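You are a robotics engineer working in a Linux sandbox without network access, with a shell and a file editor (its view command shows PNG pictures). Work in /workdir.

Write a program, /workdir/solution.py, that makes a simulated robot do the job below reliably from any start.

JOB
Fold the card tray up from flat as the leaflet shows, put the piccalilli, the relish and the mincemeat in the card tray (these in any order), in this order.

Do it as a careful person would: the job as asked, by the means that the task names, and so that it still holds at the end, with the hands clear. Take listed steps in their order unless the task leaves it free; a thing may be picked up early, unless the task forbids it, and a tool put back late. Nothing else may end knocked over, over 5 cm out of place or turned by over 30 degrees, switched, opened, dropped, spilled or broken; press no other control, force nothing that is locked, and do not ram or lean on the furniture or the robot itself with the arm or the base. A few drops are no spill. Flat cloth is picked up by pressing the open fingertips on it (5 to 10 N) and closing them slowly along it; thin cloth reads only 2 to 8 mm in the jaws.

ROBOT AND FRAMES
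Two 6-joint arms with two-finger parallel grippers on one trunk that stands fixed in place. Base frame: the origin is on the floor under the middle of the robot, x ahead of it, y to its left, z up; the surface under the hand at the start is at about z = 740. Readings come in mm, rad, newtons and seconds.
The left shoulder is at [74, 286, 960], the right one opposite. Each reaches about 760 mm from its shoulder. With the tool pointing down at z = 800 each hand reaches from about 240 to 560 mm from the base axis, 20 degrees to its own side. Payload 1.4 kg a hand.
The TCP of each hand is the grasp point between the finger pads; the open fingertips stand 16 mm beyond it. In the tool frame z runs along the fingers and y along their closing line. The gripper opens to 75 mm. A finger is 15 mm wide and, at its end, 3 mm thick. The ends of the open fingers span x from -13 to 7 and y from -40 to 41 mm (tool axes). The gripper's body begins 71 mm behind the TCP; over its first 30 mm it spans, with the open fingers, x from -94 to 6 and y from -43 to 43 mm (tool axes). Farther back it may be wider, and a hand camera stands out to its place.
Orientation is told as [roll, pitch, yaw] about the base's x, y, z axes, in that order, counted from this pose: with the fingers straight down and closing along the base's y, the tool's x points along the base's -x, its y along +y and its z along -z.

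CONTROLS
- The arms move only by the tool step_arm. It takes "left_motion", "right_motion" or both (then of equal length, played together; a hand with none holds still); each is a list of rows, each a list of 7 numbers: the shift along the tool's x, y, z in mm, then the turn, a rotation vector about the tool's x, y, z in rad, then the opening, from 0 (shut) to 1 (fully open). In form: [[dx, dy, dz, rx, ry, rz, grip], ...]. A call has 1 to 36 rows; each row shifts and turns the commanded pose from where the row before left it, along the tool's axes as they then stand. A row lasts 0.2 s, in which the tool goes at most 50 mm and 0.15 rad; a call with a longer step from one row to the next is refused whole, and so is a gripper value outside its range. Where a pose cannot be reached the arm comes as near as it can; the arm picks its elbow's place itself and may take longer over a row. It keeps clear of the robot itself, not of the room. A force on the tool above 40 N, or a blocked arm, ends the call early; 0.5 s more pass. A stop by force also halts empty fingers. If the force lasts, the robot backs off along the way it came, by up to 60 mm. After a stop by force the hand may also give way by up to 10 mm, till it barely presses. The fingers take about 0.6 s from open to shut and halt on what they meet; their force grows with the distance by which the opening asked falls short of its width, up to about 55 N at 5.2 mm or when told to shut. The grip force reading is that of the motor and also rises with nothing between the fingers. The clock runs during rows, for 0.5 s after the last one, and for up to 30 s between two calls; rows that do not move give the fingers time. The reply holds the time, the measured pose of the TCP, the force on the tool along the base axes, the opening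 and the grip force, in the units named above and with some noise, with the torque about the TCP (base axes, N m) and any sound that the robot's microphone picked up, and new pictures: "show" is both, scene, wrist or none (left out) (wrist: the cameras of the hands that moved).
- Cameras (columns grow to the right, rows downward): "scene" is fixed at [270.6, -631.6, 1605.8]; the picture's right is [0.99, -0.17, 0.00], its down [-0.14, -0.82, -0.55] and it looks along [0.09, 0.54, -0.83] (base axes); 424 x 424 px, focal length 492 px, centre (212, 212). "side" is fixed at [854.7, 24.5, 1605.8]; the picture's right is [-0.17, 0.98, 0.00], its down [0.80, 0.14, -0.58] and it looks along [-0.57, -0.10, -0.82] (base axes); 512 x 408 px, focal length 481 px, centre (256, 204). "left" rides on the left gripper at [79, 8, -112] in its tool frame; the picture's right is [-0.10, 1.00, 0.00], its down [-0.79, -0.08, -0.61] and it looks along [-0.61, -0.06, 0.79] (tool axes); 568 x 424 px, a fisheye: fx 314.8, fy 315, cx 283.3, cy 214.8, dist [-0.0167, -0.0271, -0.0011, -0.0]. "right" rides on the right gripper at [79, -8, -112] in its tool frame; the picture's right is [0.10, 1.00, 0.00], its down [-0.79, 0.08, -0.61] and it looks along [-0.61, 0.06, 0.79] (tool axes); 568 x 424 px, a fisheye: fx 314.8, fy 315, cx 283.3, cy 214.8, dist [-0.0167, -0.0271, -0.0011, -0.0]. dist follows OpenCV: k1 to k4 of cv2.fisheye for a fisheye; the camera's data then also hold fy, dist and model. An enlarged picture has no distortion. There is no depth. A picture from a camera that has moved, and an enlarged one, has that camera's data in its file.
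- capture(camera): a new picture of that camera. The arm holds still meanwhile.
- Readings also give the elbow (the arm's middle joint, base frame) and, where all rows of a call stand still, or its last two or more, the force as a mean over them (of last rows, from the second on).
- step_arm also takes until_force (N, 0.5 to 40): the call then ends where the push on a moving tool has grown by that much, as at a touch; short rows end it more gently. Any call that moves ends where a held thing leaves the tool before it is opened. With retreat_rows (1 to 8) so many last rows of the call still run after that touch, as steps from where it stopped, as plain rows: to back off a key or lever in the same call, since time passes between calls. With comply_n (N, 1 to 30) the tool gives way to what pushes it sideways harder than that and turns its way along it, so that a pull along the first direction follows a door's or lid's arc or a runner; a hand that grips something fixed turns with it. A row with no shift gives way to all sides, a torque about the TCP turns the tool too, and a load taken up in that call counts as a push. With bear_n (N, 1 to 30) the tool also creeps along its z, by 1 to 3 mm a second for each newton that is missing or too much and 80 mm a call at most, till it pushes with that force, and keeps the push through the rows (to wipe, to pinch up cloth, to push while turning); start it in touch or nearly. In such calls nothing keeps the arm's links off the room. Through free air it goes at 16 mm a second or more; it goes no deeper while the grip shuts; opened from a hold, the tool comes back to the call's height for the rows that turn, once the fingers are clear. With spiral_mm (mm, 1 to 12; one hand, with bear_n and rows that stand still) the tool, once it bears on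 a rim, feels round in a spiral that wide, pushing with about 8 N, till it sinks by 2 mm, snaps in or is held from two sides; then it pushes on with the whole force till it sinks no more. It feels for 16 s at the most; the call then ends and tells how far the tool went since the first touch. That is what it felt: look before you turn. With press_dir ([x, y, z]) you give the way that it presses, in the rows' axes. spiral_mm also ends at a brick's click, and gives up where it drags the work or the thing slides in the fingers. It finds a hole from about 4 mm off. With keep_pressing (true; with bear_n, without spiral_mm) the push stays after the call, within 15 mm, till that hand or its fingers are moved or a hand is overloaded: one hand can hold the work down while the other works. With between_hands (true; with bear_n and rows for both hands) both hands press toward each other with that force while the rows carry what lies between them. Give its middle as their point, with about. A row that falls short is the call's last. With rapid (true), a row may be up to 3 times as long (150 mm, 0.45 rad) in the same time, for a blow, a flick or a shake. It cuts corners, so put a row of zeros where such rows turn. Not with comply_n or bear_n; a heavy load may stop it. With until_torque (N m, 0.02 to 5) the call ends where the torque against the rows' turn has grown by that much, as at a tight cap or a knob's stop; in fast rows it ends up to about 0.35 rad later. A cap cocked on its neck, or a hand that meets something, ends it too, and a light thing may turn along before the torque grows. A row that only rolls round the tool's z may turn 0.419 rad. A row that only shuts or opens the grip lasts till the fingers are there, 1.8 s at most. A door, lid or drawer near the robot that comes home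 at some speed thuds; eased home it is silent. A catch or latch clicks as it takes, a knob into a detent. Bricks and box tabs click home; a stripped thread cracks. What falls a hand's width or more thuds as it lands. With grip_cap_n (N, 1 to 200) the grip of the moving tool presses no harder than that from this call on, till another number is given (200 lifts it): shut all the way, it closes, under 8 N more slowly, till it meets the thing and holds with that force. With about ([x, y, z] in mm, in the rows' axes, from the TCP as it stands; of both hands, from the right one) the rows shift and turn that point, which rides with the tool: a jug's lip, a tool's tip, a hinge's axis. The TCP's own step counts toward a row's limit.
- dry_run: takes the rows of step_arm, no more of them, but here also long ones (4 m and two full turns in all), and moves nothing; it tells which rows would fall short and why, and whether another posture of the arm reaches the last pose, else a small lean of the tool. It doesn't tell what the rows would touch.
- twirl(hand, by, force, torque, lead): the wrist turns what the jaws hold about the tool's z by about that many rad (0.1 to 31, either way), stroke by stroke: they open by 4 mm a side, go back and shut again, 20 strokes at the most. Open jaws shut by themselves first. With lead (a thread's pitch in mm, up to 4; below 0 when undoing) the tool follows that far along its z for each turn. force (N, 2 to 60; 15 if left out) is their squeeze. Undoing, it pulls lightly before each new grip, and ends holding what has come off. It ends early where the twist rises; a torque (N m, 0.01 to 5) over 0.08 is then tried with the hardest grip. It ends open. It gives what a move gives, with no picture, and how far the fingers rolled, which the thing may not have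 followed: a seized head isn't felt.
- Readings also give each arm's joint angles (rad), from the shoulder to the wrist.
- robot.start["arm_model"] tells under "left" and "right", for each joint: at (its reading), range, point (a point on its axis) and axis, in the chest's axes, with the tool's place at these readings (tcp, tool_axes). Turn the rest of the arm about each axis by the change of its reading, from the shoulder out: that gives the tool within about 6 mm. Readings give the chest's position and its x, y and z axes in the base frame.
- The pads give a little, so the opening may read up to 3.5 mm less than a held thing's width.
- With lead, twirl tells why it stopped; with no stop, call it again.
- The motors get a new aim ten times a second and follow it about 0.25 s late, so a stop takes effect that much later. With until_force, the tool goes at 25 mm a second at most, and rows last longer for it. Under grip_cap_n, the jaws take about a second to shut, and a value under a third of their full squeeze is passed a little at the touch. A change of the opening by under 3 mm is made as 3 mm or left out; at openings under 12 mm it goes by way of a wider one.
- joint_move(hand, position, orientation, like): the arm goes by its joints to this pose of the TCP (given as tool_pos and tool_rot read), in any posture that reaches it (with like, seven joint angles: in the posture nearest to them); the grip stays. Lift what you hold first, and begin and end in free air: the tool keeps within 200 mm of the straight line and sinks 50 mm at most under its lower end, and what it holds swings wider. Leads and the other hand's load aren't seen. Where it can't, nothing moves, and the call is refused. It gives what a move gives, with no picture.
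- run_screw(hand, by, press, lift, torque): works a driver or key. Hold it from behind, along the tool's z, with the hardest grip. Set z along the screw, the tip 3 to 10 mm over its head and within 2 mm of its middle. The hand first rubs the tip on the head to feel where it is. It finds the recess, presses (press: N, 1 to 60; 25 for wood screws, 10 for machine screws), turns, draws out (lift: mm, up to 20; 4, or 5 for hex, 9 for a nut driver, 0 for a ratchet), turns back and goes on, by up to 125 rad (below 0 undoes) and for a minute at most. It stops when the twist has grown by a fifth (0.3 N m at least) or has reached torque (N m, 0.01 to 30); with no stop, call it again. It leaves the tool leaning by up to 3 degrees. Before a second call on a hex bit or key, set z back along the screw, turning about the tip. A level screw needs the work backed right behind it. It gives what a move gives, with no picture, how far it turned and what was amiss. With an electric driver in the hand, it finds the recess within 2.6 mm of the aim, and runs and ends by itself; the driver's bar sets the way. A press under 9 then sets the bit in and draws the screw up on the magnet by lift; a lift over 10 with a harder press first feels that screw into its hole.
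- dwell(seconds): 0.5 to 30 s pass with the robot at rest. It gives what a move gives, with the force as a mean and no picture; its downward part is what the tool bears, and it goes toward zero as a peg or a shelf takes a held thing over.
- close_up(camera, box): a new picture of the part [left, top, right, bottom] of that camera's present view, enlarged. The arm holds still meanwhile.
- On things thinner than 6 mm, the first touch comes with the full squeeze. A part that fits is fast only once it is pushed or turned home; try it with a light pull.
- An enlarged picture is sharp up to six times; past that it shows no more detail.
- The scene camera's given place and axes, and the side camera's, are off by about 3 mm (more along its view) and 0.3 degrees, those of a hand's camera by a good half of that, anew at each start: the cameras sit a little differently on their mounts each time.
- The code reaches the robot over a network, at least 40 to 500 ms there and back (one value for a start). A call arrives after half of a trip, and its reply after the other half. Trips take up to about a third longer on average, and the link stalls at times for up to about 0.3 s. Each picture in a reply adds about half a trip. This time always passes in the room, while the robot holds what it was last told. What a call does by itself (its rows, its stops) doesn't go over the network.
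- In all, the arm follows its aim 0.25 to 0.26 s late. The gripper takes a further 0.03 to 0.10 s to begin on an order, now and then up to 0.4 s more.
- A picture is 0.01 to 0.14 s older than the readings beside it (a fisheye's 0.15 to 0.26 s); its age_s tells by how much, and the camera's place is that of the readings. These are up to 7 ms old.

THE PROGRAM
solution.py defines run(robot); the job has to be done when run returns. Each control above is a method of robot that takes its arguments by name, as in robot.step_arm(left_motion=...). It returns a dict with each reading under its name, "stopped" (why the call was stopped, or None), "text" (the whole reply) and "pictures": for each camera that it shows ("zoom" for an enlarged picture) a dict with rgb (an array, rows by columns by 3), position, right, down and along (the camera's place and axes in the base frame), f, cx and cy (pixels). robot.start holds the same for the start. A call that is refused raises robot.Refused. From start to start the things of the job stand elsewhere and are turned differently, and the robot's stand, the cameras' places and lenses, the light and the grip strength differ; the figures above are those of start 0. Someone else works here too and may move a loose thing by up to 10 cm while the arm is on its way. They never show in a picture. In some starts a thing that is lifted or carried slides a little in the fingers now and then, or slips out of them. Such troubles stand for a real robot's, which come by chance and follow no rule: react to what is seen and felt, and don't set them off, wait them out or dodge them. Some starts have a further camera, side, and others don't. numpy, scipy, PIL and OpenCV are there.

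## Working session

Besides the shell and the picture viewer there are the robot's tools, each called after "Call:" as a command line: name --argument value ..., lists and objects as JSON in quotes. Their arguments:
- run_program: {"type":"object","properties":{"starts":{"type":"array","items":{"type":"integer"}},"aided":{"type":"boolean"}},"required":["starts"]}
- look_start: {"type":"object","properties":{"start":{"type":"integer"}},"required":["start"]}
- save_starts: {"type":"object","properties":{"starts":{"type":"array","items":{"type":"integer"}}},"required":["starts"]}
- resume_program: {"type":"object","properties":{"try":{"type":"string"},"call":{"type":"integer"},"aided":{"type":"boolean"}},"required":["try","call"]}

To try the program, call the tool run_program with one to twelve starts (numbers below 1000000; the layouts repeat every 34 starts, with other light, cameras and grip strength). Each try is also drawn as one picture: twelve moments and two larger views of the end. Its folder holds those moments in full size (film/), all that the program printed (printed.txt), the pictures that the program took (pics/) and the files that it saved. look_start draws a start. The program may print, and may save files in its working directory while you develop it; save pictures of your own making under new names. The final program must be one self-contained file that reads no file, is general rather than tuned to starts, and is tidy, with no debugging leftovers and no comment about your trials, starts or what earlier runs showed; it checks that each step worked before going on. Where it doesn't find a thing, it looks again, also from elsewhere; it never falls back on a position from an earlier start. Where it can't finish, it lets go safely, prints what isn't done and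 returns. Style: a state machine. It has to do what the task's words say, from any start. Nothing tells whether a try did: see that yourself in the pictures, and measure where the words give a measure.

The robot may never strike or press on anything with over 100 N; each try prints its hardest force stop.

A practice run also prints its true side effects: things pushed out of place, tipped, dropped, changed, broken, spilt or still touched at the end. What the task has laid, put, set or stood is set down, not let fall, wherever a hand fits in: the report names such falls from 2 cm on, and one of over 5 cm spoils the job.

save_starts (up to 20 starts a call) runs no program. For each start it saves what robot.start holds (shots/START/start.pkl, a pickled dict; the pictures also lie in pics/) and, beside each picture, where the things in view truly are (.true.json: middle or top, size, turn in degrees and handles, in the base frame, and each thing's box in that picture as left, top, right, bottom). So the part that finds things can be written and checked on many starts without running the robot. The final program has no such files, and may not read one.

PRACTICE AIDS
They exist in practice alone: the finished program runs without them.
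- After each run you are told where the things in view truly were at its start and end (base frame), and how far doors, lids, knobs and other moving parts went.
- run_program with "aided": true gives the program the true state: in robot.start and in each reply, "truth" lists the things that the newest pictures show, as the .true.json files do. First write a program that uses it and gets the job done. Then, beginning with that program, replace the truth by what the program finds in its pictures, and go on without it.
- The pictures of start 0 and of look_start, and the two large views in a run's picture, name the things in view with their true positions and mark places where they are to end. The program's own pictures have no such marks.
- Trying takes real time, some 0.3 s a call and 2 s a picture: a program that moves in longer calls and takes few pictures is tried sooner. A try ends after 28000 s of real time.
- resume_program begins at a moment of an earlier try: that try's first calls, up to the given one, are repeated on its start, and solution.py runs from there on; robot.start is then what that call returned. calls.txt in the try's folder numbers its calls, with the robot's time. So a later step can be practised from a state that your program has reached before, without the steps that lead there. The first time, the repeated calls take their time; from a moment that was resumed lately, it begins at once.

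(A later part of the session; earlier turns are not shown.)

```bash
cd /workdir; cat src/10_head.py src/20_arm.py src/30_motion.py
```

```text
"""Folds a card tray up from its flat blank and stands three jars in it.

The hand cameras find the blank, whose known outline also calibrates the arms.
A state machine then looks at the tray, picks the next step from what it sees,
does that step and looks again.

Lengths are in mm, forces in N and angles in degrees, except joint angles (rad).
The tray's frame has its origin on the table under the middle of the base, x across
the tray away from the robot, y along it to the left and z up.  A long wall is
named by the sign of x (`side`), an end by the sign of y (`end`).
"""
import collections
import itertools
import re
from dataclasses import astuple, dataclass, field, replace

import cv2
import numpy as np
from scipy import ndimage
from scipy.optimize import least_squares
from scipy.spatial.transform import Rotation

TABLE = 740.0
SIGNS = (1, -1)
HANDS = {1: "left", -1: "right"}


class Trouble(Exception):
    """A step cannot go on; the state machine lets go, looks and decides anew."""


# ---------------------------------------------------------------------- geometry

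def vec(*values):
    return np.array(values, float)


def from_rotvec(v):
    return cv2.Rodrigues(np.asarray(v, float))[0]


def to_rotvec(matrix):
    return Rotation.from_matrix(matrix).as_rotvec()


def cos_sin(degrees):
    return vec(np.cos(np.radians(degrees)), np.sin(np.radians(degrees)))


def rot_x(degrees):
    c, s = cos_sin(degrees)
    return np.array([[1, 0, 0], [0, c, -s], [0, s, c]])


def rot_y(degrees):
    c, s = cos_sin(degrees)
    return np.array([[c, 0, s], [0, 1, 0], [-s, 0, c]])


def rot_z(degrees):
    c, s = cos_sin(degrees)
    return np.array([[c, -s, 0], [s, c, 0], [0, 0, 1]])


def tan(degrees):
    return np.tan(np.radians(degrees))


def norm(v):
    return np.linalg.norm(v, axis=-1)


def segment_gaps(a0, a1, b0, b1):
    """Distances between the segments a0-a1 and b0-b1."""
    u, v, w = a1 - a0, b1 - b0, a0 - b0
    uu, uv, vv, uw, vw = ((p * q).sum(-1) for p, q in ((u, u), (u, v), (v, v), (u, w), (v, w)))
    s = np.clip((uv * vw - vv * uw) / (uu * vv - uv * uv + 1e-6), 0, 1)
    t = np.clip((uv * s + vw) / (vv + 1e-9), 0, 1)
    s = np.clip((uv * t - uw) / (uu + 1e-9), 0, 1)
    return norm(w + s[..., None] * u - t[..., None] * v)


@dataclass(frozen=True)
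class Frame:
    """A frame that lies on the table, turned by `yaw` from the base frame."""
    x: float = 0.0
    y: float = 0.0
    yaw: float = 0.0

    @property
    def origin(self):
        return vec(self.x, self.y, TABLE)

    @property
    def axes(self):
        return rot_z(self.yaw)

    def to_base(self, points):
        return np.asarray(points, float) @ self.axes.T + self.origin

    def from_base(self, points):
        return (np.asarray(points, float) - self.origin) @ self.axes

    def toward(self, other, part):
        here, there = (vec(f.x, f.y, f.yaw) for f in (self, other))
        return Frame(*(here + (there - here) * part))


# -------------------------------------------------------------------------- arms

DOWN = np.diag([-1.0, 1.0, -1.0])       # fingers down, closing along y, camera toward the robot
TIP = vec(0, 0, 16)                     # between the fingertips, in the tool frame
FULL = 75.0                             # widest opening
JOINT_LOW = vec(-2.58, -1.536, 0.035, -1.536, -1.536, -2.059)
JOINT_HIGH = vec(2.58, 2.059, 3.054, 1.536, 1.536, 2.059)
UPPER_ARM, FOREARM, WRIST, HAND = 264.0, vec(-60, 0, 245), 74.0, vec(44, 0, 166.3)
SERVO_STIFFNESS = vec(300, 380, 330, 10, 11, 8) * 1e3         # N mm / rad, seen by the motors
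LINK_STIFFNESS = vec(1200, 1200, 1200, 100, 100, 100) * 1e3   # N mm / rad, not seen by them
JOINT_FRICTION = vec(1.5, 2, 1.5, 0.15, 0.15, 0.1) * 1e3      # N mm
PLATFORM_FRONT, PLATFORM_TOP = 161.0, 870.0                   # the arms keep out of this block

# Capsules round the arm: link, one end, other end, radius.
CAPSULES = np.array([
    [0, 0, 0, 0, 3, -3, 264, 48], [1, -42, 5, -30, -72, -2, 9, 86],
    [1, -63, -4, 59, -43, 2, 244, 29], [1, -67, -1, 244, -58, 2, 258, 46],
    [2, -73, 1, 51, -75, 1, 81, 30], [2, 0, 3, 1, -40, -14, 59, 16],
    [3, -53, 13, -202, -41, -6, -140, 26], [3, -99, -40, -81, -89, 45, -71, 11],
    [3, -18, -45, -79, -15, 49, -86, 10], [3, -100, 0, -56, -2, 7, 3, 9],
    [3, -16, -10, -48, 16, 6, -1, 8], [3, 10, 1, -112, 92, 2, -123, 10]], float)

# Balls round the hand: x, y, z, radius.  A finger's y counts from its pad.
FINGER_BALLS = np.array([
    [1, 3, 12, 5], [1, 4, -8, 6], [-1, 8, -30, 9], [-4, 12, -52, 13], [-14, 3, -3, 5],
    [-28, 3, -16, 5], [-42, 4, -28, 6], [-62, 5, -44, 7], [-85, 6, -58, 8]], float)
BODY_BALLS = np.array([
    [-20, 30, -92, 24], [-20, -30, -92, 24], [-72, 30, -92, 24], [-72, -30, -92, 24],
    [-44, 0, -150, 40], [35, 0, -125, 14], [84, 0, -122, 22]], float)


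def across(sign):
    """Fingers down and closing along x, with the camera toward that hand's own side."""
    return rot_z(-90 * sign) @ DOWN


def links(q, sign):
    """Origin and axes of the upper arm, the forearm, the wrist and the tool."""
    q = np.degrees(q)
    swing = rot_z(q[0])
    upper, fore, wrist = (swing @ rot_y(a) for a in np.cumsum(q[1:4]))
    tool = wrist @ rot_x(q[4]) @ rot_z(q[5])
    shoulder = vec(60, 300 * sign, 960) + 20 * swing[:, 0]
    elbow = shoulder + UPPER_ARM * upper[:, 2]
    pitch = elbow + fore @ FOREARM
    tcp = pitch + WRIST * wrist[:, 2] + tool @ HAND
    return (shoulder, upper), (elbow, fore), (pitch, wrist), (tcp, tool)


def forward(q, sign):
    return links(q, sign)[3]


def inverse(position, axes, sign):
    """Joint angles for a pose of the tool, and the mm of reach that are left there."""
    w = position - axes @ HAND - vec(60, 300 * sign, 960)
    swing = np.arctan2(w[1], w[0])
    m = rot_z(-np.degrees(swing)) @ axes
    pitch = np.arctan2(m[0, 2], m[2, 2]) % (2 * np.pi)
    out = np.hypot(w[0], w[1]) - 20 - WRIST * np.sin(pitch)
    up = w[2] - WRIST * np.cos(pitch)
    span, fore, crook = np.hypot(out, up), norm(FOREARM), np.arctan2(-FOREARM[0], FOREARM[2])
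    elbow = np.arccos(np.clip((span**2 - UPPER_ARM**2 - fore**2) / (2 * UPPER_ARM * fore), -1, 1))
    lift = np.arctan2(out, up) - np.arctan2(fore * np.sin(elbow), UPPER_ARM + fore * np.cos(elbow))
    q = vec(swing, lift, elbow + crook, pitch - lift - elbow - crook,
            np.arcsin(np.clip(-m[1, 2], -1, 1)), np.arctan2(m[1, 0], m[1, 1]))
    return q, UPPER_ARM + fore - span


def jacobian(q, sign):
    (shoulder, upper), (elbow, _), (pitch, wrist), (tcp, tool) = links(q, sign)
    yaw = pitch + WRIST * wrist[:, 2]
    points = np.array([vec(60, 300 * sign, 0), shoulder, elbow, pitch, yaw, yaw])
    axes = np.array([vec(0, 0, 1), upper[:, 1], upper[:, 1], upper[:, 1], wrist[:, 0], tool[:, 2]])
    return np.vstack([np.cross(axes, tcp - points).T, axes.T])


def capsule_ends(q, sign):
    frames = links(q, sign)
    origins = np.array([frames[int(k)][0] for k in CAPSULES[:, 0]])
    axes = np.array([frames[int(k)][1] for k in CAPSULES[:, 0]])
    return [origins + np.einsum("cij,cj->ci", axes, CAPSULES[:, k:k + 3]) for k in (1, 4)]


def gap_between_arms(q_left, q_right):
    (a0, a1), (b0, b1) = capsule_ends(q_left, 1), capsule_ends(q_right, -1)
    gaps = segment_gaps(a0[:, None], a1[:, None], b0[None], b1[None])
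    return (gaps - CAPSULES[:, 7][:, None] - CAPSULES[:, 7][None]).min()


def gap_to_platform(q, sign):
    a, b = (ends[3:] for ends in capsule_ends(q, sign))
    p = a + (b - a) * np.linspace(0, 1, 6)[:, None, None]
    gaps = np.hypot(np.maximum(p[..., 0] - PLATFORM_FRONT + 25, 0),
                    np.maximum(p[..., 2] - PLATFORM_TOP + 25, 0))
    return (gaps - CAPSULES[3:, 7] - 25).min()


def hand_balls(position, axes, opening):
    """Centres and radii of the balls round a hand whose TCP is at `position`."""
    finger = FINGER_BALLS + vec(0, opening / 2, 0, 0)
    balls = np.vstack([finger, finger * vec(1, -1, 1, 1), BODY_BALLS])
    return position + balls[:, :3] @ axes.T, balls[:, 3]


def wrist_balls(position, axes, sign):
    """Centres and radii of the balls round the wrist's housings."""
    ends = capsule_ends(inverse(position, axes, sign)[0], sign)
    return np.vstack([end[3:6] for end in ends]), np.tile(CAPSULES[3:6, 7], 2)


def read_pose(reply, sign):
    hand = HANDS[sign]
    turn = Rotation.from_euler("xyz", reply[hand + "_tool_rot"]).as_matrix()
    return vec(*reply[hand + "_tool_pos"]), turn @ DOWN


@dataclass
class Calibration:
    """How an arm truly differs from its readings."""
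    sign: int
    values: np.ndarray = field(default_factory=lambda: np.zeros(15))
    tip_lift: float = 0.0

    # Likely size of the values: joint zeros, shift of the base, shift and turn of the camera.
    SPREAD = vec(.015, .02, .02, .08, .04, .03, 20, 10, 10, 2, 2, 3, .004, .004, .004)

    def true_pose(self, q):
        position, axes = forward(q + self.values[:6], self.sign)
        return position + self.values[6:9] + vec(0, 0, self.tip_lift), axes

    def joints(self, position, axes):
        """The joint readings at a true pose, and the mm of reach that are left."""
        q, spare = inverse(position - self.values[6:9] - vec(0, 0, self.tip_lift), axes, self.sign)
        return q - self.values[:6], spare

    def camera(self, q):
        """Place of the hand's camera, and its right, down and along as columns."""
        position, axes = self.true_pose(q)
        s = self.sign
        mount = Rotation.from_matrix([[-0.0975 * s, -0.7867, -0.6096],
                                      [0.9952, -0.077 * s, -0.0597 * s],
                                      [0, -0.6125, 0.7904]]).as_matrix()
        place = position - vec(0, 0, self.tip_lift) + axes @ (vec(79, 8 * s, -112) + self.values[9:12])
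        return place, axes @ from_rotvec(self.values[12:15]) @ mount


# ------------------------------------------------------------------------ motion

@dataclass
class Way:
    """A waypoint: the tool point `tip` is at `at`, with the tool's axes `axes`.

    The joints are soft, so a force or torque that the tip is to exert is turned
    into a command that lies beyond the pose.  What is None stays as it was,
    except that a waypoint without `force` and `torque` exerts none.
    """
    at: tuple = None
    axes: np.ndarray = None
    opening: float = None
    rows: int = 1
    tip: np.ndarray = None
    force: tuple = None
    torque: tuple = None
    keep: bool = False


def wait(rows=2, opening=None):
    """Rows in which the pose and the push stay as they are."""
    return Way(opening=opening, rows=rows, keep=True)


@dataclass
class Aim:
    """What an arm is told in one row: true pose, push, opening, and the pose to command."""
    position: np.ndarray
    axes: np.ndarray
    wrench: np.ndarray
    opening: float
    tip: np.ndarray
    command: tuple = None


class Arms:
    """Moves both arms along waypoints that are given in a frame on the table."""

    def __init__(self, robot):
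        self.robot = robot
        self.reply = robot.start
        self.frame = Frame()
        self.calibration = {s: Calibration(s) for s in SIGNS}
        self.aim = {}
        self.clicks = 0
        self.exact = False
        self.surroundings = None
        for sign in SIGNS:
            self.take_command(sign, read_pose(self.reply, sign), self.width(sign))

    # ---- readings

    def width(self, sign):
        return min(FULL, self.reply[HANDS[sign] + "_width"])

    def grip_force(self, sign):
        return self.reply[HANDS[sign] + "_grip_force"]

    def joints(self, sign):
        return inverse(*read_pose(self.reply, sign), sign)[0]

    def motor_torques(self, sign):
        hand = HANDS[sign]
        wrench = np.r_[self.reply[hand + "_wrist_force"], 1e3 * vec(*self.reply[hand + "_wrist_torque"])]
        return -jacobian(self.joints(sign), sign).T @ wrench

    def force(self, sign):
        """The force that the tip exerts, in the frame's axes."""
        jac = jacobian(self.joints(sign), sign)
        lever = read_pose(self.reply, sign)[1] @ self.aim[sign].tip
        per_newton = jac[:3].T + jac[3:].T @ np.cross(lever, np.eye(3)).T
        force = np.linalg.lstsq(per_newton / JOINT_FRICTION[:, None],
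                                self.motor_torques(sign) / JOINT_FRICTION, rcond=None)[0]
        return force @ self.frame.axes

    def where(self, sign):
        """Where the last waypoint's tip truly is, in the frame."""
        q = self.joints(sign) - self.motor_torques(sign) / LINK_STIFFNESS
        position, axes = self.calibration[sign].true_pose(q)
        return self.frame.from_base(position + axes @ self.aim[sign].tip)

    # ---- planning

    def take_command(self, sign, command, opening):
        """Go on from a commanded pose, with no push."""
        position, axes = self.calibration[sign].true_pose(inverse(*command, sign)[0])
        self.aim[sign] = Aim(position, axes, np.zeros(6), opening, TIP, command)

    def recalibrated(self):
        for sign, aim in list(self.aim.items()):
            self.take_command(sign, aim.command, aim.opening)

    def resolve(self, way, last):
        """The aim at the end of a waypoint."""
        tip = last.tip if way.keep else TIP if way.tip is None else way.tip
        axes = last.axes if way.axes is None else self.frame.axes @ way.axes
        point = last.position + last.axes @ tip if way.at is None else self.frame.to_base(way.at)
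        wrench = last.wrench
        if not way.keep:
            force, torque = (self.frame.axes @ vec(*(v or (0, 0, 0))) for v in (way.force, way.torque))
            wrench = np.r_[force, np.cross(axes @ tip, force) + torque]
        opening = last.opening if way.opening is None else way.opening
        return Aim(point - axes @ tip, axes, wrench, opening, tip)

    def commanded_joints(self, sign, aim):
        """Joint angles to command for an aim, and the room (about mm) left to their limits."""
        q, spare = self.calibration[sign].joints(aim.position, aim.axes)
        if aim.wrench.any():
            q = q + jacobian(q, sign).T @ aim.wrench * (1 / SERVO_STIFFNESS + 1 / LINK_STIFFNESS)
        return q, min(3 * spare + 6, 200 * (q - JOINT_LOW).min(), 200 * (JOINT_HIGH - q).min())

    def room(self, sign, ways):
        """The least room that an arm has at these waypoints: to its limits, the platform and the surroundings."""
        aim, least = self.aim[sign], np.inf
        for way in ways:
            aim = self.resolve(way, aim)
            q, room = self.commanded_joints(sign, aim)
            least = min(least, room, gap_to_platform(q, sign))
            if self.surroundings:
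                balls = hand_balls(aim.position, aim.axes, aim.opening), wrist_balls(aim.position, aim.axes, sign)
                centres, radii = map(np.concatenate, zip(*balls))
                least = min(least, (self.surroundings.clearance(centres) - radii).min() - 10)
        return least

    def roomiest(self, options, build, enough=14):
        """The first option whose waypoints {hand: ways} have enough room, else the roomiest."""
        best, most = None, -np.inf
        for option in options:
            room = min(self.room(sign, ways) for sign, ways in build(option).items())
            if room >= enough:
                return option
            if room > most:
                best, most = option, room
        return best

    def interpolate(self, sign, ways):
        """One aim for each row."""
        last, aims = self.aim[sign], []
        for way in ways:
            end = self.resolve(way, last)
            start, stop = (a.position + a.axes @ end.tip for a in (last, end))
            turn = to_rotvec(last.axes.T @ end.axes)
            q, room = self.commanded_joints(sign, end)
            if room < min(-12, self.commanded_joints(sign, last)[1] - 2):
                raise Trouble(f"a pose is out of the {HANDS[sign]} arm's reach")
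            command = forward(q, sign)
            rows = int(np.ceil(max(way.rows, norm(command[0] - last.command[0]) / 30, norm(stop - start) / 30,
                                   norm(to_rotvec(last.command[1].T @ command[1])) / 0.11)))
            for part in np.arange(1, rows + 1) / rows:
                axes = last.axes @ from_rotvec(turn * part)
                aim = Aim(start + (stop - start) * part - axes @ end.tip, axes,
                          last.wrench + (end.wrench - last.wrench) * part,
                          last.opening + (end.opening - last.opening) * part, end.tip)
                q = np.clip(self.commanded_joints(sign, aim)[0], JOINT_LOW + 0.01, JOINT_HIGH - 0.01)
                aim.command = forward(q, sign)
                aims.append(aim)
            last = aims[-1]
        return aims

    def as_rows(self, sign, aims):
        (position, axes), rows = self.aim[sign].command, []
        for aim in aims:
            shift, turn = (aim.command[0] - position) @ axes, to_rotvec(axes.T @ aim.command[1])
            shift, turn = shift / max(1, norm(shift) / 49), turn / max(1, norm(turn) / 0.149)
            position, axes = position + axes @ shift, axes @ from_rotvec(turn)
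            aim.command = position, axes
            rows.append([*map(float, shift), *map(float, turn), float(np.clip(aim.opening / FULL, 0, 1))])
        return rows

    # ---- moving

    def call(self, control, **arguments):
        """Use a control that moves, and keep its readings and the clicks that were heard."""
        try:
            self.reply = getattr(self.robot, control)(**arguments)
        except self.robot.Refused as refusal:
            raise Trouble(f"a move was refused: {refusal}") from refusal
        self.clicks += sum(heard.count("click") for heard in re.findall(r"heard: (.*)", self.reply["text"]))

    def resync(self):
        """A stop resets the commanded poses to about where the arms are."""
        self.exact = False
        for sign in SIGNS:
            self.take_command(sign, read_pose(self.reply, sign), self.aim[sign].opening)

    def make_exact(self):
        """In free air, give the commanded poses outright, so that they are known again after a stop."""
        for sign in () if self.exact else SIGNS:
            position, axes = self.aim[sign].command
            turn = Rotation.from_matrix(axes @ DOWN).as_euler("xyz")
            self.call("joint_move", hand=HANDS[sign], position=position.tolist(), orientation=turn.tolist())
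        self.exact = True

    def dwell(self, seconds):
        self.call("dwell", seconds=seconds)

    def move(self, ways, carrying=False):
        """Play the waypoints {hand: ways} together.

        The robot stops where a grip slackens.  On card that is part of the work and
        the rest is played; when `carrying` it raises Trouble, as does any other stop.
        """
        plan = {sign: self.interpolate(sign, w) for sign, w in ways.items()}
        length = max(map(len, plan.values()))
        for sign in SIGNS:
            aims = plan.setdefault(sign, [self.aim[sign]])
            aims += aims[-1:] * (length - len(aims))
        done = 0
        while done < length:
            batch = {sign: [replace(a) for a in aims[done:done + 36]] for sign, aims in plan.items()}
            self.call("step_arm", **{HANDS[s] + "_motion": self.as_rows(s, aims) for s, aims in batch.items()})
            stopped, fell_short = self.reply["stopped"], "out of reach" in self.reply["text"]
            row = re.search(r"row (\d+)", stopped or "")
            played = min(int(row[1]) if row else 36, length - done)
            for sign, aims in batch.items():
                self.aim[sign] = aims[played - 1]
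            done += played
            if stopped or fell_short:
                self.resync()
                if fell_short or carrying or "left the tool" not in stopped:
                    raise Trouble(stopped or "a move fell short")

    def attempt(self, ways):
        """Like move, but gives False in place of Trouble."""
        try:
            self.move(ways)
        except Trouble:
            return False
        return True

    def land(self, ways, push=9):
        """Set fingertips down {hand: way} by a move straight down; gives where they came to rest."""
        depth = dict.fromkeys(ways, 9)

        def at(sign, height, rows):
            return replace(ways[sign], at=vec(*ways[sign].at) + vec(0, 0, height), rows=rows)

        self.move({s: [at(s, 35, 1), at(s, 10, 2), at(s, -depth[s], 4), wait()] for s in ways})
        for _ in range(4):
            loose = [s for s in ways if -self.force(s)[2] < push]
            if not loose:
                break
            for sign in loose:
                depth[sign] += 3
            self.move({s: [at(s, -depth[s], 2), wait(1)] for s in loose})
        return {sign: self.where(sign) for sign in ways}

    def picture(self, sign):
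        picture = self.robot.capture(camera=HANDS[sign])["pictures"][HANDS[sign]]
        return View(picture, self.joints(sign), self.calibration[sign])


class Rehearsal(Arms):
    """Goes through steps without moving, and keeps the least room that the arms would have in them."""

    def __init__(self, arms, frame):
        super().__init__(arms.robot)
        self.calibration, self.surroundings, self.frame = arms.calibration, arms.surroundings, frame
        self.aim = {s: self.resolve(Way((0, s * 220, 140), DOWN), self.aim[s]) for s in SIGNS}
        self.least = np.inf

    def width(self, sign):
        return CARD

    def force(self, sign):
        return vec(0, 0, -np.inf)

    def where(self, sign):
        aim = self.aim[sign]
        return np.maximum(self.frame.from_base(aim.position + aim.axes @ aim.tip), vec(-np.inf, -np.inf, 0))

    def dwell(self, seconds):
        pass

    def move(self, ways, carrying=False):
        for sign, path in ways.items():
            self.least = min(self.least, self.room(sign, path))
            for way in path:
                self.aim[sign] = self.resolve(way, self.aim[sign])
```

```bash
cd /workdir; cat src/60_folding.py
```

```text
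# ----------------------------------------------------------------------- folding
#
# Each step begins and ends with both hands above the tray, and `arms.frame` is the
# tray's frame.  The hand on an end's side works on that end while the other holds
# the tray down.  Card springs back, so every crease is bent well beyond its place.
# A step returns the tray as it should then be.

CARRIER, PINCHER = 1, -1        # one hand tips the blank up by a flap, the other takes a long wall
ENOUGH_ROOM = 6.0


def above(sign, axes=DOWN, opening=None):
    return Way((0, sign * 220, 140), axes, opening)


def along_flap(end, angle, twist=0):
    """Tool axes with the fingers in the plane of a panel that rises outward at `angle`."""
    return rot_x(end * (angle - 90)) @ rot_y(twist) @ DOWN


def pad(side, opening, x=0):
    """The tool point at the end of one finger."""
    return vec(x, side * opening / 2, 16)


def at_end(end, y, z, axes, opening, rows=3, tip=None, push=None):
    """A waypoint on the tray's middle line; `y` and the first part of `push` count outward."""
    return Way((0, end * y, z), axes, opening, rows, tip, push and (0, end * push[0], push[1]))


def on_flap(end, angle, opening=0, rows=3, depth=28, outer=0, push=None):
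    """The fingertips `depth` down the flap, which stands at `angle` on an outer wall at `outer`."""
    y, z = (vec(HALF_LENGTH, CARD / 2) + (OUTER + TOP / 2) * cos_sin(outer)
            + (INNER + TOP / 2 - depth) * cos_sin(angle))
    return at_end(end, y, z, along_flap(end, angle), opening, rows, push=push)


def check_pinch(arms, sign, what):
    if not 0.8 < arms.width(sign) < 8:
        raise Trouble(f"the pinch missed the {what}")


class Hold:
    """Shut fingertips that press on the card and keep the tray in place."""

    def __init__(self, arms, sign, at, axes, force):
        self.sign, self.force = sign, force
        arms.move({sign: [Way((*at, 110), axes, 0)]})
        self.spot = arms.land({sign: Way((*at, CARD), axes, 0)})[sign]
        arms.move({sign: [self.brace(0, 2)]})

    def brace(self, push, rows=3):
        """A waypoint that also pushes toward the other hand."""
        return Way(self.spot, rows=rows, force=(0, -self.sign * push, -self.force))

    def release(self):
        return [Way(self.spot, rows=2), Way(self.spot + vec(0, 0, 110)), above(self.sign)]


def pry_flap(arms, tray, end):
    """Lift the flap at an end off the table, by the friction of a pad that pushes on its edge."""
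    opening, push = 42, 12

    def work(y, z, tilt, force=None, rows=3):
        return at_end(end, y, z, rot_x(end * tilt) @ DOWN, opening, rows, pad(end, opening, 1), force)

    def hold(outward, down, rows):
        return Way(spot, rows=rows, force=(0, end * outward, -down))

    def arc(angle, rows):
        (c, s), radius = cos_sin(angle), np.interp(angle, (15, 50), (50, 47))
        inward, upward = np.interp(angle, (25, 60), (push, 7)), np.interp(angle, (0, 15, 60), (1, 1.5, 2))
        return work(edge - radius + radius * c, table + radius * s, np.interp(angle, (0, 20, 70), (-6, 8, 0)),
                    (-inward * c - upward * s, upward * c - inward * s), rows)

    arms.move({end: [at_end(end, 200, 110, DOWN, opening)], -end: [at_end(end, -95, 110, DOWN, 0)]})
    landed = arms.land({end: work(BLANK_LENGTH + 7, 0, -6), -end: at_end(end, -95, CARD, DOWN, 0)})
    spot, (_, y, table) = landed[-end], landed[end]
    arms.move({end: [work(end * y, table, -6, (0, -6), 2), work(BLANK_LENGTH, table, -6, (-push, -6), 5), wait()],
               -end: [hold(0, 20, 2), hold(0.8 * push, 22, 5), wait()]})
    edge = end * arms.where(end)[1]
    if edge < BLANK_LENGTH - 12:
        raise Trouble("the fingertip missed the flap's edge")
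    arms.move({end: [arc(a, 3) for a in (7, 15, 25, 35, 45)] + [arc(a, 2) for a in (60, 75, 88)] + [wait()],
               -end: [wait(6), hold(5, 20, 9), hold(2, 20, 6)]})
    arms.move({end: [work(edge - 19, 42, 0), work(edge + 8, 42, 0), work(edge, 110, 0), above(end)],
               -end: [hold(0, 18, 3), wait(3), Way(spot, rows=2), Way(spot + vec(0, 0, 60)), above(-end)]})
    return tray.but(CHAIN[end], (0, 0, 34))


def crease_flap(arms, tray, end):
    """Scoop a slightly raised flap into the jaws and bend it, so that it stays up as a handle."""
    def scoop(y, z, opening):
        return at_end(end, y, z, along_flap(end, 50), opening, tip=pad(end, opening))

    arms.move({end: [scoop(235, 60, 70), scoop(232, 9, 70), scoop(196, 8, 70), scoop(192, 10, 30),
                     on_flap(end, 50), wait()], -end: [above(-end)]})
    check_pinch(arms, end, "flap")
    arms.move({end: [on_flap(end, a) for a in (70, 90, 112)] + [wait()] + [on_flap(end, a) for a in (90, 62)]
               + [on_flap(end, 62, 36), wait(1), on_flap(end, 62, 36, depth=-30), above(end)]})
    return tray.but(CHAIN[end], (0, 0, 54))


def on_wall(side, angle, hinge=None, opening=0, rows=3, depth=26, below=0, y=-15, **push):
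    """The pincher's tips `depth` down a long wall that leaves its hinge (x, z) at `angle`."""
    (x, z), (c, s), out = hinge or (side * HALF_WIDTH, CARD / 2), cos_sin(angle), WALL_HEIGHT - depth
    at = (x + side * (out * c + below * s), y + PINCHER * (out - 18.5) * tan(20), z + out * s - below * c)
    return Way(at, rot_y(side * (90 - angle)) @ rot_x(-20 * PINCHER) @ across(PINCHER), opening, rows, **push)


def raise_wall(arms, tray, side, home):
    """Tip the blank up by a flap, pinch a long wall in the air, lay the blank down at `home` and bend the wall in."""
    roll, twist, angle = (-52, 0, 78) if side > 0 else (26, -30, 48)
    pivot = vec(-side * (BLANK_WIDTH if tray.wall(-side) < 30 else HALF_WIDTH + 0.5), 0, 0)

    def rolled(point, part):
        return pivot + rot_y(roll * part) @ (point - pivot)

    def handle(depth=28, opening=0, part=0.0, rows=3):
        at = vec(*on_flap(CARRIER, 60, depth=depth).at) + vec((28 - depth) * tan(twist), 0, 0)
        return Way(rolled(at, part) + vec(0, 0, 2 * (part > 0)),
                   rot_y(roll * part) @ along_flap(CARRIER, 60, twist), opening, rows)

    def hinge(part):
        return tuple(rolled(vec(side * HALF_WIDTH, 0, CARD / 2), part)[::2])

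    def let_go_of_handle(part):
        return [handle(opening=36, part=part), wait(1), handle(-12, 36, part), Way((0, CARRIER * 260, 170), DOWN)]

    arms.move({CARRIER: [handle(-30, 36), handle(0, 36), handle(28, 36), handle(rows=4), wait()],
               PINCHER: [above(PINCHER, across(PINCHER), 70)]})
    check_pinch(arms, CARRIER, "flap")
    below = 30 * cos_sin(angle - abs(roll) - tray.wall(side))[1]
    near = on_wall(side, angle, hinge(1), 70, depth=-35, below=below)
    arms.move({CARRIER: [handle(part=k / 4) for k in (1, 2, 3, 4)] + [wait(1)]})
    arms.move({PINCHER: [near, on_wall(side, angle, hinge(1), 70, below=below),
                         on_wall(side, angle, hinge(1), rows=6), wait()]})
    if not 0.8 < arms.width(PINCHER) < 8:
        arms.move({PINCHER: [wait(3, 70), near, above(PINCHER, across(PINCHER))]})
        arms.move({CARRIER: [handle(part=k / 4) for k in (3, 2, 1, 0)] + let_go_of_handle(0)})
        raise Trouble("the pinch missed the long wall")
    arms.move({CARRIER: let_go_of_handle(1)})
    arms.frame = home
    down = [on_wall(side, angle + (95 - angle) * k / 4, hinge(1 - k / 4), torque=(0, -side * 50 * k, 0))
            for k in (1, 2, 3, 4)]
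    over = [on_wall(side, a, rows=4, force=(0, 0, -4), torque=(0, -side * 220, 0)) for a in (115, 134)]
    arms.move({PINCHER: down + over + [wait(), on_wall(side, 110), on_wall(side, 80), wait(3, 30),
                                       on_wall(side, 80, opening=30, depth=-40), above(PINCHER, across(PINCHER))]})
    return tray.at(home).but(WALL[side], 66)


def press_wall(arms, tray, side):
    """With one fingertip on the tray's floor, close the other over a long wall and hold it bent in."""
    def anchored(slant, opening, lean, rows=3, push=None, x=0, z=0):
        axes = rot_y(-side * lean) @ rot_x(-PINCHER * slant) @ across(PINCHER)
        return Way(spot + vec(side * x, 0, 4 * cos_sin(lean)[1] + z), axes, opening, rows,
                   pad(-side * PINCHER, opening, 7), push and (-side * push[0], 0, -push[1]))

    def way(*args, **kwargs):
        return anchored(slant, *args, **kwargs)

    spot, (c, s), (lean_c, lean_s) = vec(0, -15, CARD), cos_sin(180 - 150), cos_sin(35)
    shut = (CARD / 2 - 1.5 * CARD * c + HALF_WIDTH * s) / (lean_s * c + lean_c * s)
    slant = arms.roomiest((10, 14, 18, 22), lambda a: {PINCHER: [anchored(a, shut, 35, push=(1, 19))]})
    arms.move({CARRIER: [Way((0, CARRIER * 260, 170), DOWN)],
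               PINCHER: [way(FULL, 3, x=22, z=110), way(FULL, 3, x=22, z=40), way(FULL, 3, x=14, z=16),
                         way(FULL, 3, 2, z=9), way(FULL, 4, z=-9), wait(1)]})
    arms.move({PINCHER: [way(FULL, 6, 2, (0, 16)), way(71, 20, 3, (0, 17)), way(61, 30, 3, (1, 17)),
                         way(46, 35, 4, (1, 17)), wait()]})
    spot[2] += arms.where(PINCHER)[2] - way(46, 35).at[2]
    arms.move({PINCHER: [way(shut, 35, 6, (1, 19)), wait(4)]})
    arms.dwell(12)
    arms.move({PINCHER: [way(46, 35, 3, (0, 17)), way(62, 28, 3, (0, 17)), way(FULL, 12, 3, (0, 17)),
                         way(FULL, 8, 2, z=4), way(FULL, 5, 2, x=8, z=14), way(FULL, 5, x=14, z=100),
                         above(PINCHER, across(PINCHER))]})
    return tray.but(WALL[side], 85)


def fold_ear(arms, tray, end, side):
    """Pinch an ear from above and turn it in about its hinge."""
    def axis(wall):
        return vec(side * cos_sin(wall)[0], 0, cos_sin(wall)[1])

    def ray(angle, wall):
        return vec(0, end, 0) * cos_sin(angle)[0] + axis(wall + 90) * cos_sin(angle)[1]

    def on_ear(lean, angle, opening=0, rows=2, up=0, turn=None, push=0):
        x, z, wall = side * ray(angle if turn is None else turn, lean), -axis(lean), tray.wall(side)
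        at = vec(side * HALF_WIDTH, end * WALL_END, CARD / 2) + 36 * ray(angle, wall) + 24 * axis(wall) - up * z
        return Way(at, np.c_[x, np.cross(z, x), z], opening, rows, force=tuple(push * ray(angle + 90, wall)))

    start = min(tray.ear(end, side), 70) - 3
    first, top = max(28, start), 168
    lean = arms.roomiest((86, 89, 92, 95, 98, 101), lambda a: {
        end: [on_ear(a, angle, up=up) for angle in (first, 85, top) for up in (0, 60)]}, enough=6)
    arms.move({end: [above(end, DOWN, 46)]})
    hold = Hold(arms, -end, (-10, -end * 143), DOWN, 14)
    arms.move({end: [on_ear(lean, start, 46, 3, 60, first), on_ear(lean, start, 46, 3, 0, first),
                     on_ear(lean, first, rows=5), wait()]})
    check_pinch(arms, end, "ear")
    arms.move({end: [on_ear(lean, a, push=1.5) for a in np.linspace(first, top, 9)[1:]] + [wait(12)]})
    arms.move({end: [on_ear(lean, a) for a in (140, 120, 100, 88)] + [wait(3, 24), wait(1), on_ear(lean, 88, 24, 3, 60)]})
    arms.move({end: [above(end)], -end: hold.release()})
    return tray.but(EAR[end, side], 86)


def hold_floor(arms, end):
    """The hand that does not work on this end presses on the tray's floor, leaning away."""
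    return Hold(arms, -end, (-10, -end * 44), rot_x(25 * end) @ DOWN, 17)


def lift_end(arms, tray, end):
    """Stand an outer end wall up by its flap; it springs about half way back."""
    def pinching(outer, angle, opening=0, rows=3, depth=30, pull=0):
        c, s = cos_sin(outer)
        return on_flap(end, angle, opening, rows, depth, outer, (-pull * s, pull * c))

    arms.move({end: [above(end, DOWN, 36)]})
    hold = hold_floor(arms, end)
    arms.move({end: [pinching(0, 60, 36, depth=-30), pinching(0, 60, 36), pinching(0, 60, rows=4), wait()]})
    check_pinch(arms, end, "flap")
    lifting = [pinching(*angles, pull=3.5) for angles in ((10, 70), (25, 85), (45, 95), (65, 100), (82, 102))]
    arms.move({end: lifting + [wait(4)], -end: [hold.brace(0, 9), hold.brace(2.5, 6)]})
    arms.move({end: [pinching(60, 100), pinching(42, 95), wait(3, 30), wait(1), pinching(42, 95, 30, depth=-25)],
               -end: [hold.brace(0)]})
    arms.move({end: [above(end)], -end: hold.release()})
    return tray.but(CHAIN[end], (38, 2, 53))


def roll_end(arms, tray, end):
    """Roll an end's flap in over the ears and press it down till its tabs click into their slots.

    One finger pushes the flap up and over while the other backs the outer wall.  The
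    first then keeps the flap against the ears, and the hand turns the second onto the top.
    """
    x, wall, wide = -20, HALF_LENGTH + 3.7, 66

    def backing(y, z, lean, opening, inward=0, down=0):
        return Way((x, end * y, z), along_flap(end, 90 - lean), opening, 3, pad(end, opening),
                   (0, -end * inward, -down))

    def hooking(yaw, rise, opening=wide, z=23, down=0, outward=5, y=105.4, rows=3):
        axes, hook = rot_z(-end * yaw) @ along_flap(end, 90 + rise), pad(-end, opening, 7)
        torque = np.cross(axes @ (pad(end, opening, 1) - hook), (0, 0, -down))
        return Way((x, end * y, z), axes, opening, rows, hook, (0, end * outward, -down), tuple(torque))

    def slowly(ways, rows=2):
        return [step for way in ways for step in (way, wait(rows))]

    arms.move({end: [above(end, DOWN, 47)]})
    hold = hold_floor(arms, end)
    arms.move({end: [backing(215, 95, 45, 47), backing(215, 34, 45, 47), backing(175, 34, 45, 47, 2),
                     backing(142, 34, 45, 47, 3), backing(124, 34, 42, 47, 3, 1), backing(wall, 35, 35, 44, 2.5, 2),
                     wait(1), backing(wall, 36, 18, 38, 2.5, 3), backing(wall, 36, 0, 31, 2.5, 3), wait(1)],
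               -end: [wait(12), hold.brace(2, 6)]})
    arms.move({end: slowly([backing(wall, z, 0, opening, 2, 6)
                            for z, opening in ((30, 25), (25, 20), (22, 15), (22, 12))], 1)})
    arms.move({end: [hooking(0, 0, 12), wait(1)], -end: [hold.brace(-4)]})
    arms.move({end: slowly([hooking(0, 2, 40, rows=4), hooking(40, 5, rows=6), hooking(55, 17), hooking(65, 28),
                            hooking(72, 33), hooking(82, 33)])})
    clicks = arms.clicks
    for down in (0, 10, 16, 22, 26):
        arms.move({end: slowly([hooking(82, 25, z=21, down=down)], 3)})
        if arms.clicks >= clicks + TABS:
            break
    arms.move({end: [hooking(82, 25, outward=0)] + [hooking(82, 25, z=z, outward=0, y=95, rows=2) for z in (30, 110)],
               -end: [hold.brace(0)]})
    arms.move({end: [above(end)], -end: hold.release()})
    return tray.but(CHAIN[end], (90, 82, 97))


def press_end(arms, tray, end):
    """Press on the middle of a rolled end's top, so that both tabs are fully home."""
    def on_top(z, down=0):
        return [at_end(end, HALF_LENGTH - 4.3, z, DOWN, 0, push=(0, -down)), wait()]

    top = OUTER + CARD
    arms.move({end: on_top(110) + on_top(top + 7) + on_top(top - 3), -end: [above(-end)]})
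    for force in (10, 16, 21):
        arms.move({end: on_top(top, force)})
    arms.move({end: on_top(top + 40) + [above(end)]})
    return tray.but(CHAIN[end], (90, 90, 90))


def shift_tray(arms, tray, home):
    """Slide a tray back to `home` by a long wall that stands."""
    side = max(SIGNS, key=lambda s: tray.wall(s) - 15 * s)
    angle = tray.wall(side) + 5
    arms.move({CARRIER: [Way((0, CARRIER * 260, 170), DOWN)],
               PINCHER: [on_wall(side, angle, opening=40, depth=-50), on_wall(side, angle, opening=40),
                         on_wall(side, angle, rows=4), wait()]})
    check_pinch(arms, PINCHER, "long wall")
    arms.frame = home
    arms.move({PINCHER: [on_wall(side, angle, rows=10, depth=24), on_wall(side, angle), wait(3, 30),
                         on_wall(side, angle, opening=30, depth=-50), above(PINCHER, across(PINCHER))]})
    return tray.at(home)


def folds_needed(tray, home, ends=SIGNS):
    """The steps that a tray still needs, in their order, where `ends` are not yet locked."""
    for end in ends:
        if tray.outer(end) < 20 and tray.flap(end) < 15:
            yield pry_flap, end
        if tray.outer(end) < 20 and tray.flap(end) < 45:
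            yield crease_flap, end
    for side in (-1, 1):
        if tray.wall(side) < 50:
            yield raise_wall, side, home
        if tray.wall(side) < 77 and all(tray.ear(end, side) < 30 for end in SIGNS):
            yield press_wall, side
    for end, side in itertools.product(ends, SIGNS):
        if tray.outer(end) < 20 and tray.ear(end, side) < 60:
            yield fold_ear, end, side
    for end in ends:
        if tray.outer(end) < 20:
            yield lift_end, end
        if tray.flap(end) < 225:
            yield roll_end, end
        yield press_end, end


def room_for(arms, tray, steps):
    """The least room in these steps: that of the arms, and that of the tray to the table's edge."""
    rehearsal = Rehearsal(arms, tray.frame)
    pressed = [(x, end * y, 0) for x, y in ((-25, HALF_LENGTH), (0, 230)) for end in SIGNS]
    rehearsal.least = arms.surroundings.support(tray.frame.to_base(pressed)).min() - 20
    for step, *arguments in steps:
        tray = step(rehearsal, tray, *arguments)
    return rehearsal.least


def choose_home(arms):
    """Where to fold: as near the arms' best place as the table's edge and what stands behind allow."""
    def detour(frame):
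        return abs(frame.x - 392) + 0.3 * abs(frame.y + 10) + 4 * abs(frame.yaw + 11)

    frames = itertools.starmap(Frame, itertools.product(range(344, 417, 12), (-80, -45, -10, 25), (-14, -11, -8)))
    best, lowest = None, np.inf
    for frame in sorted(frames, key=detour):
        if detour(frame) < lowest:
            blank = Tray.flat(frame)
            cost = detour(frame) + 5 * max(0, ENOUGH_ROOM - room_for(arms, blank, folds_needed(blank, frame)))
            if cost < lowest:
                best, lowest = frame, cost
    return best
```

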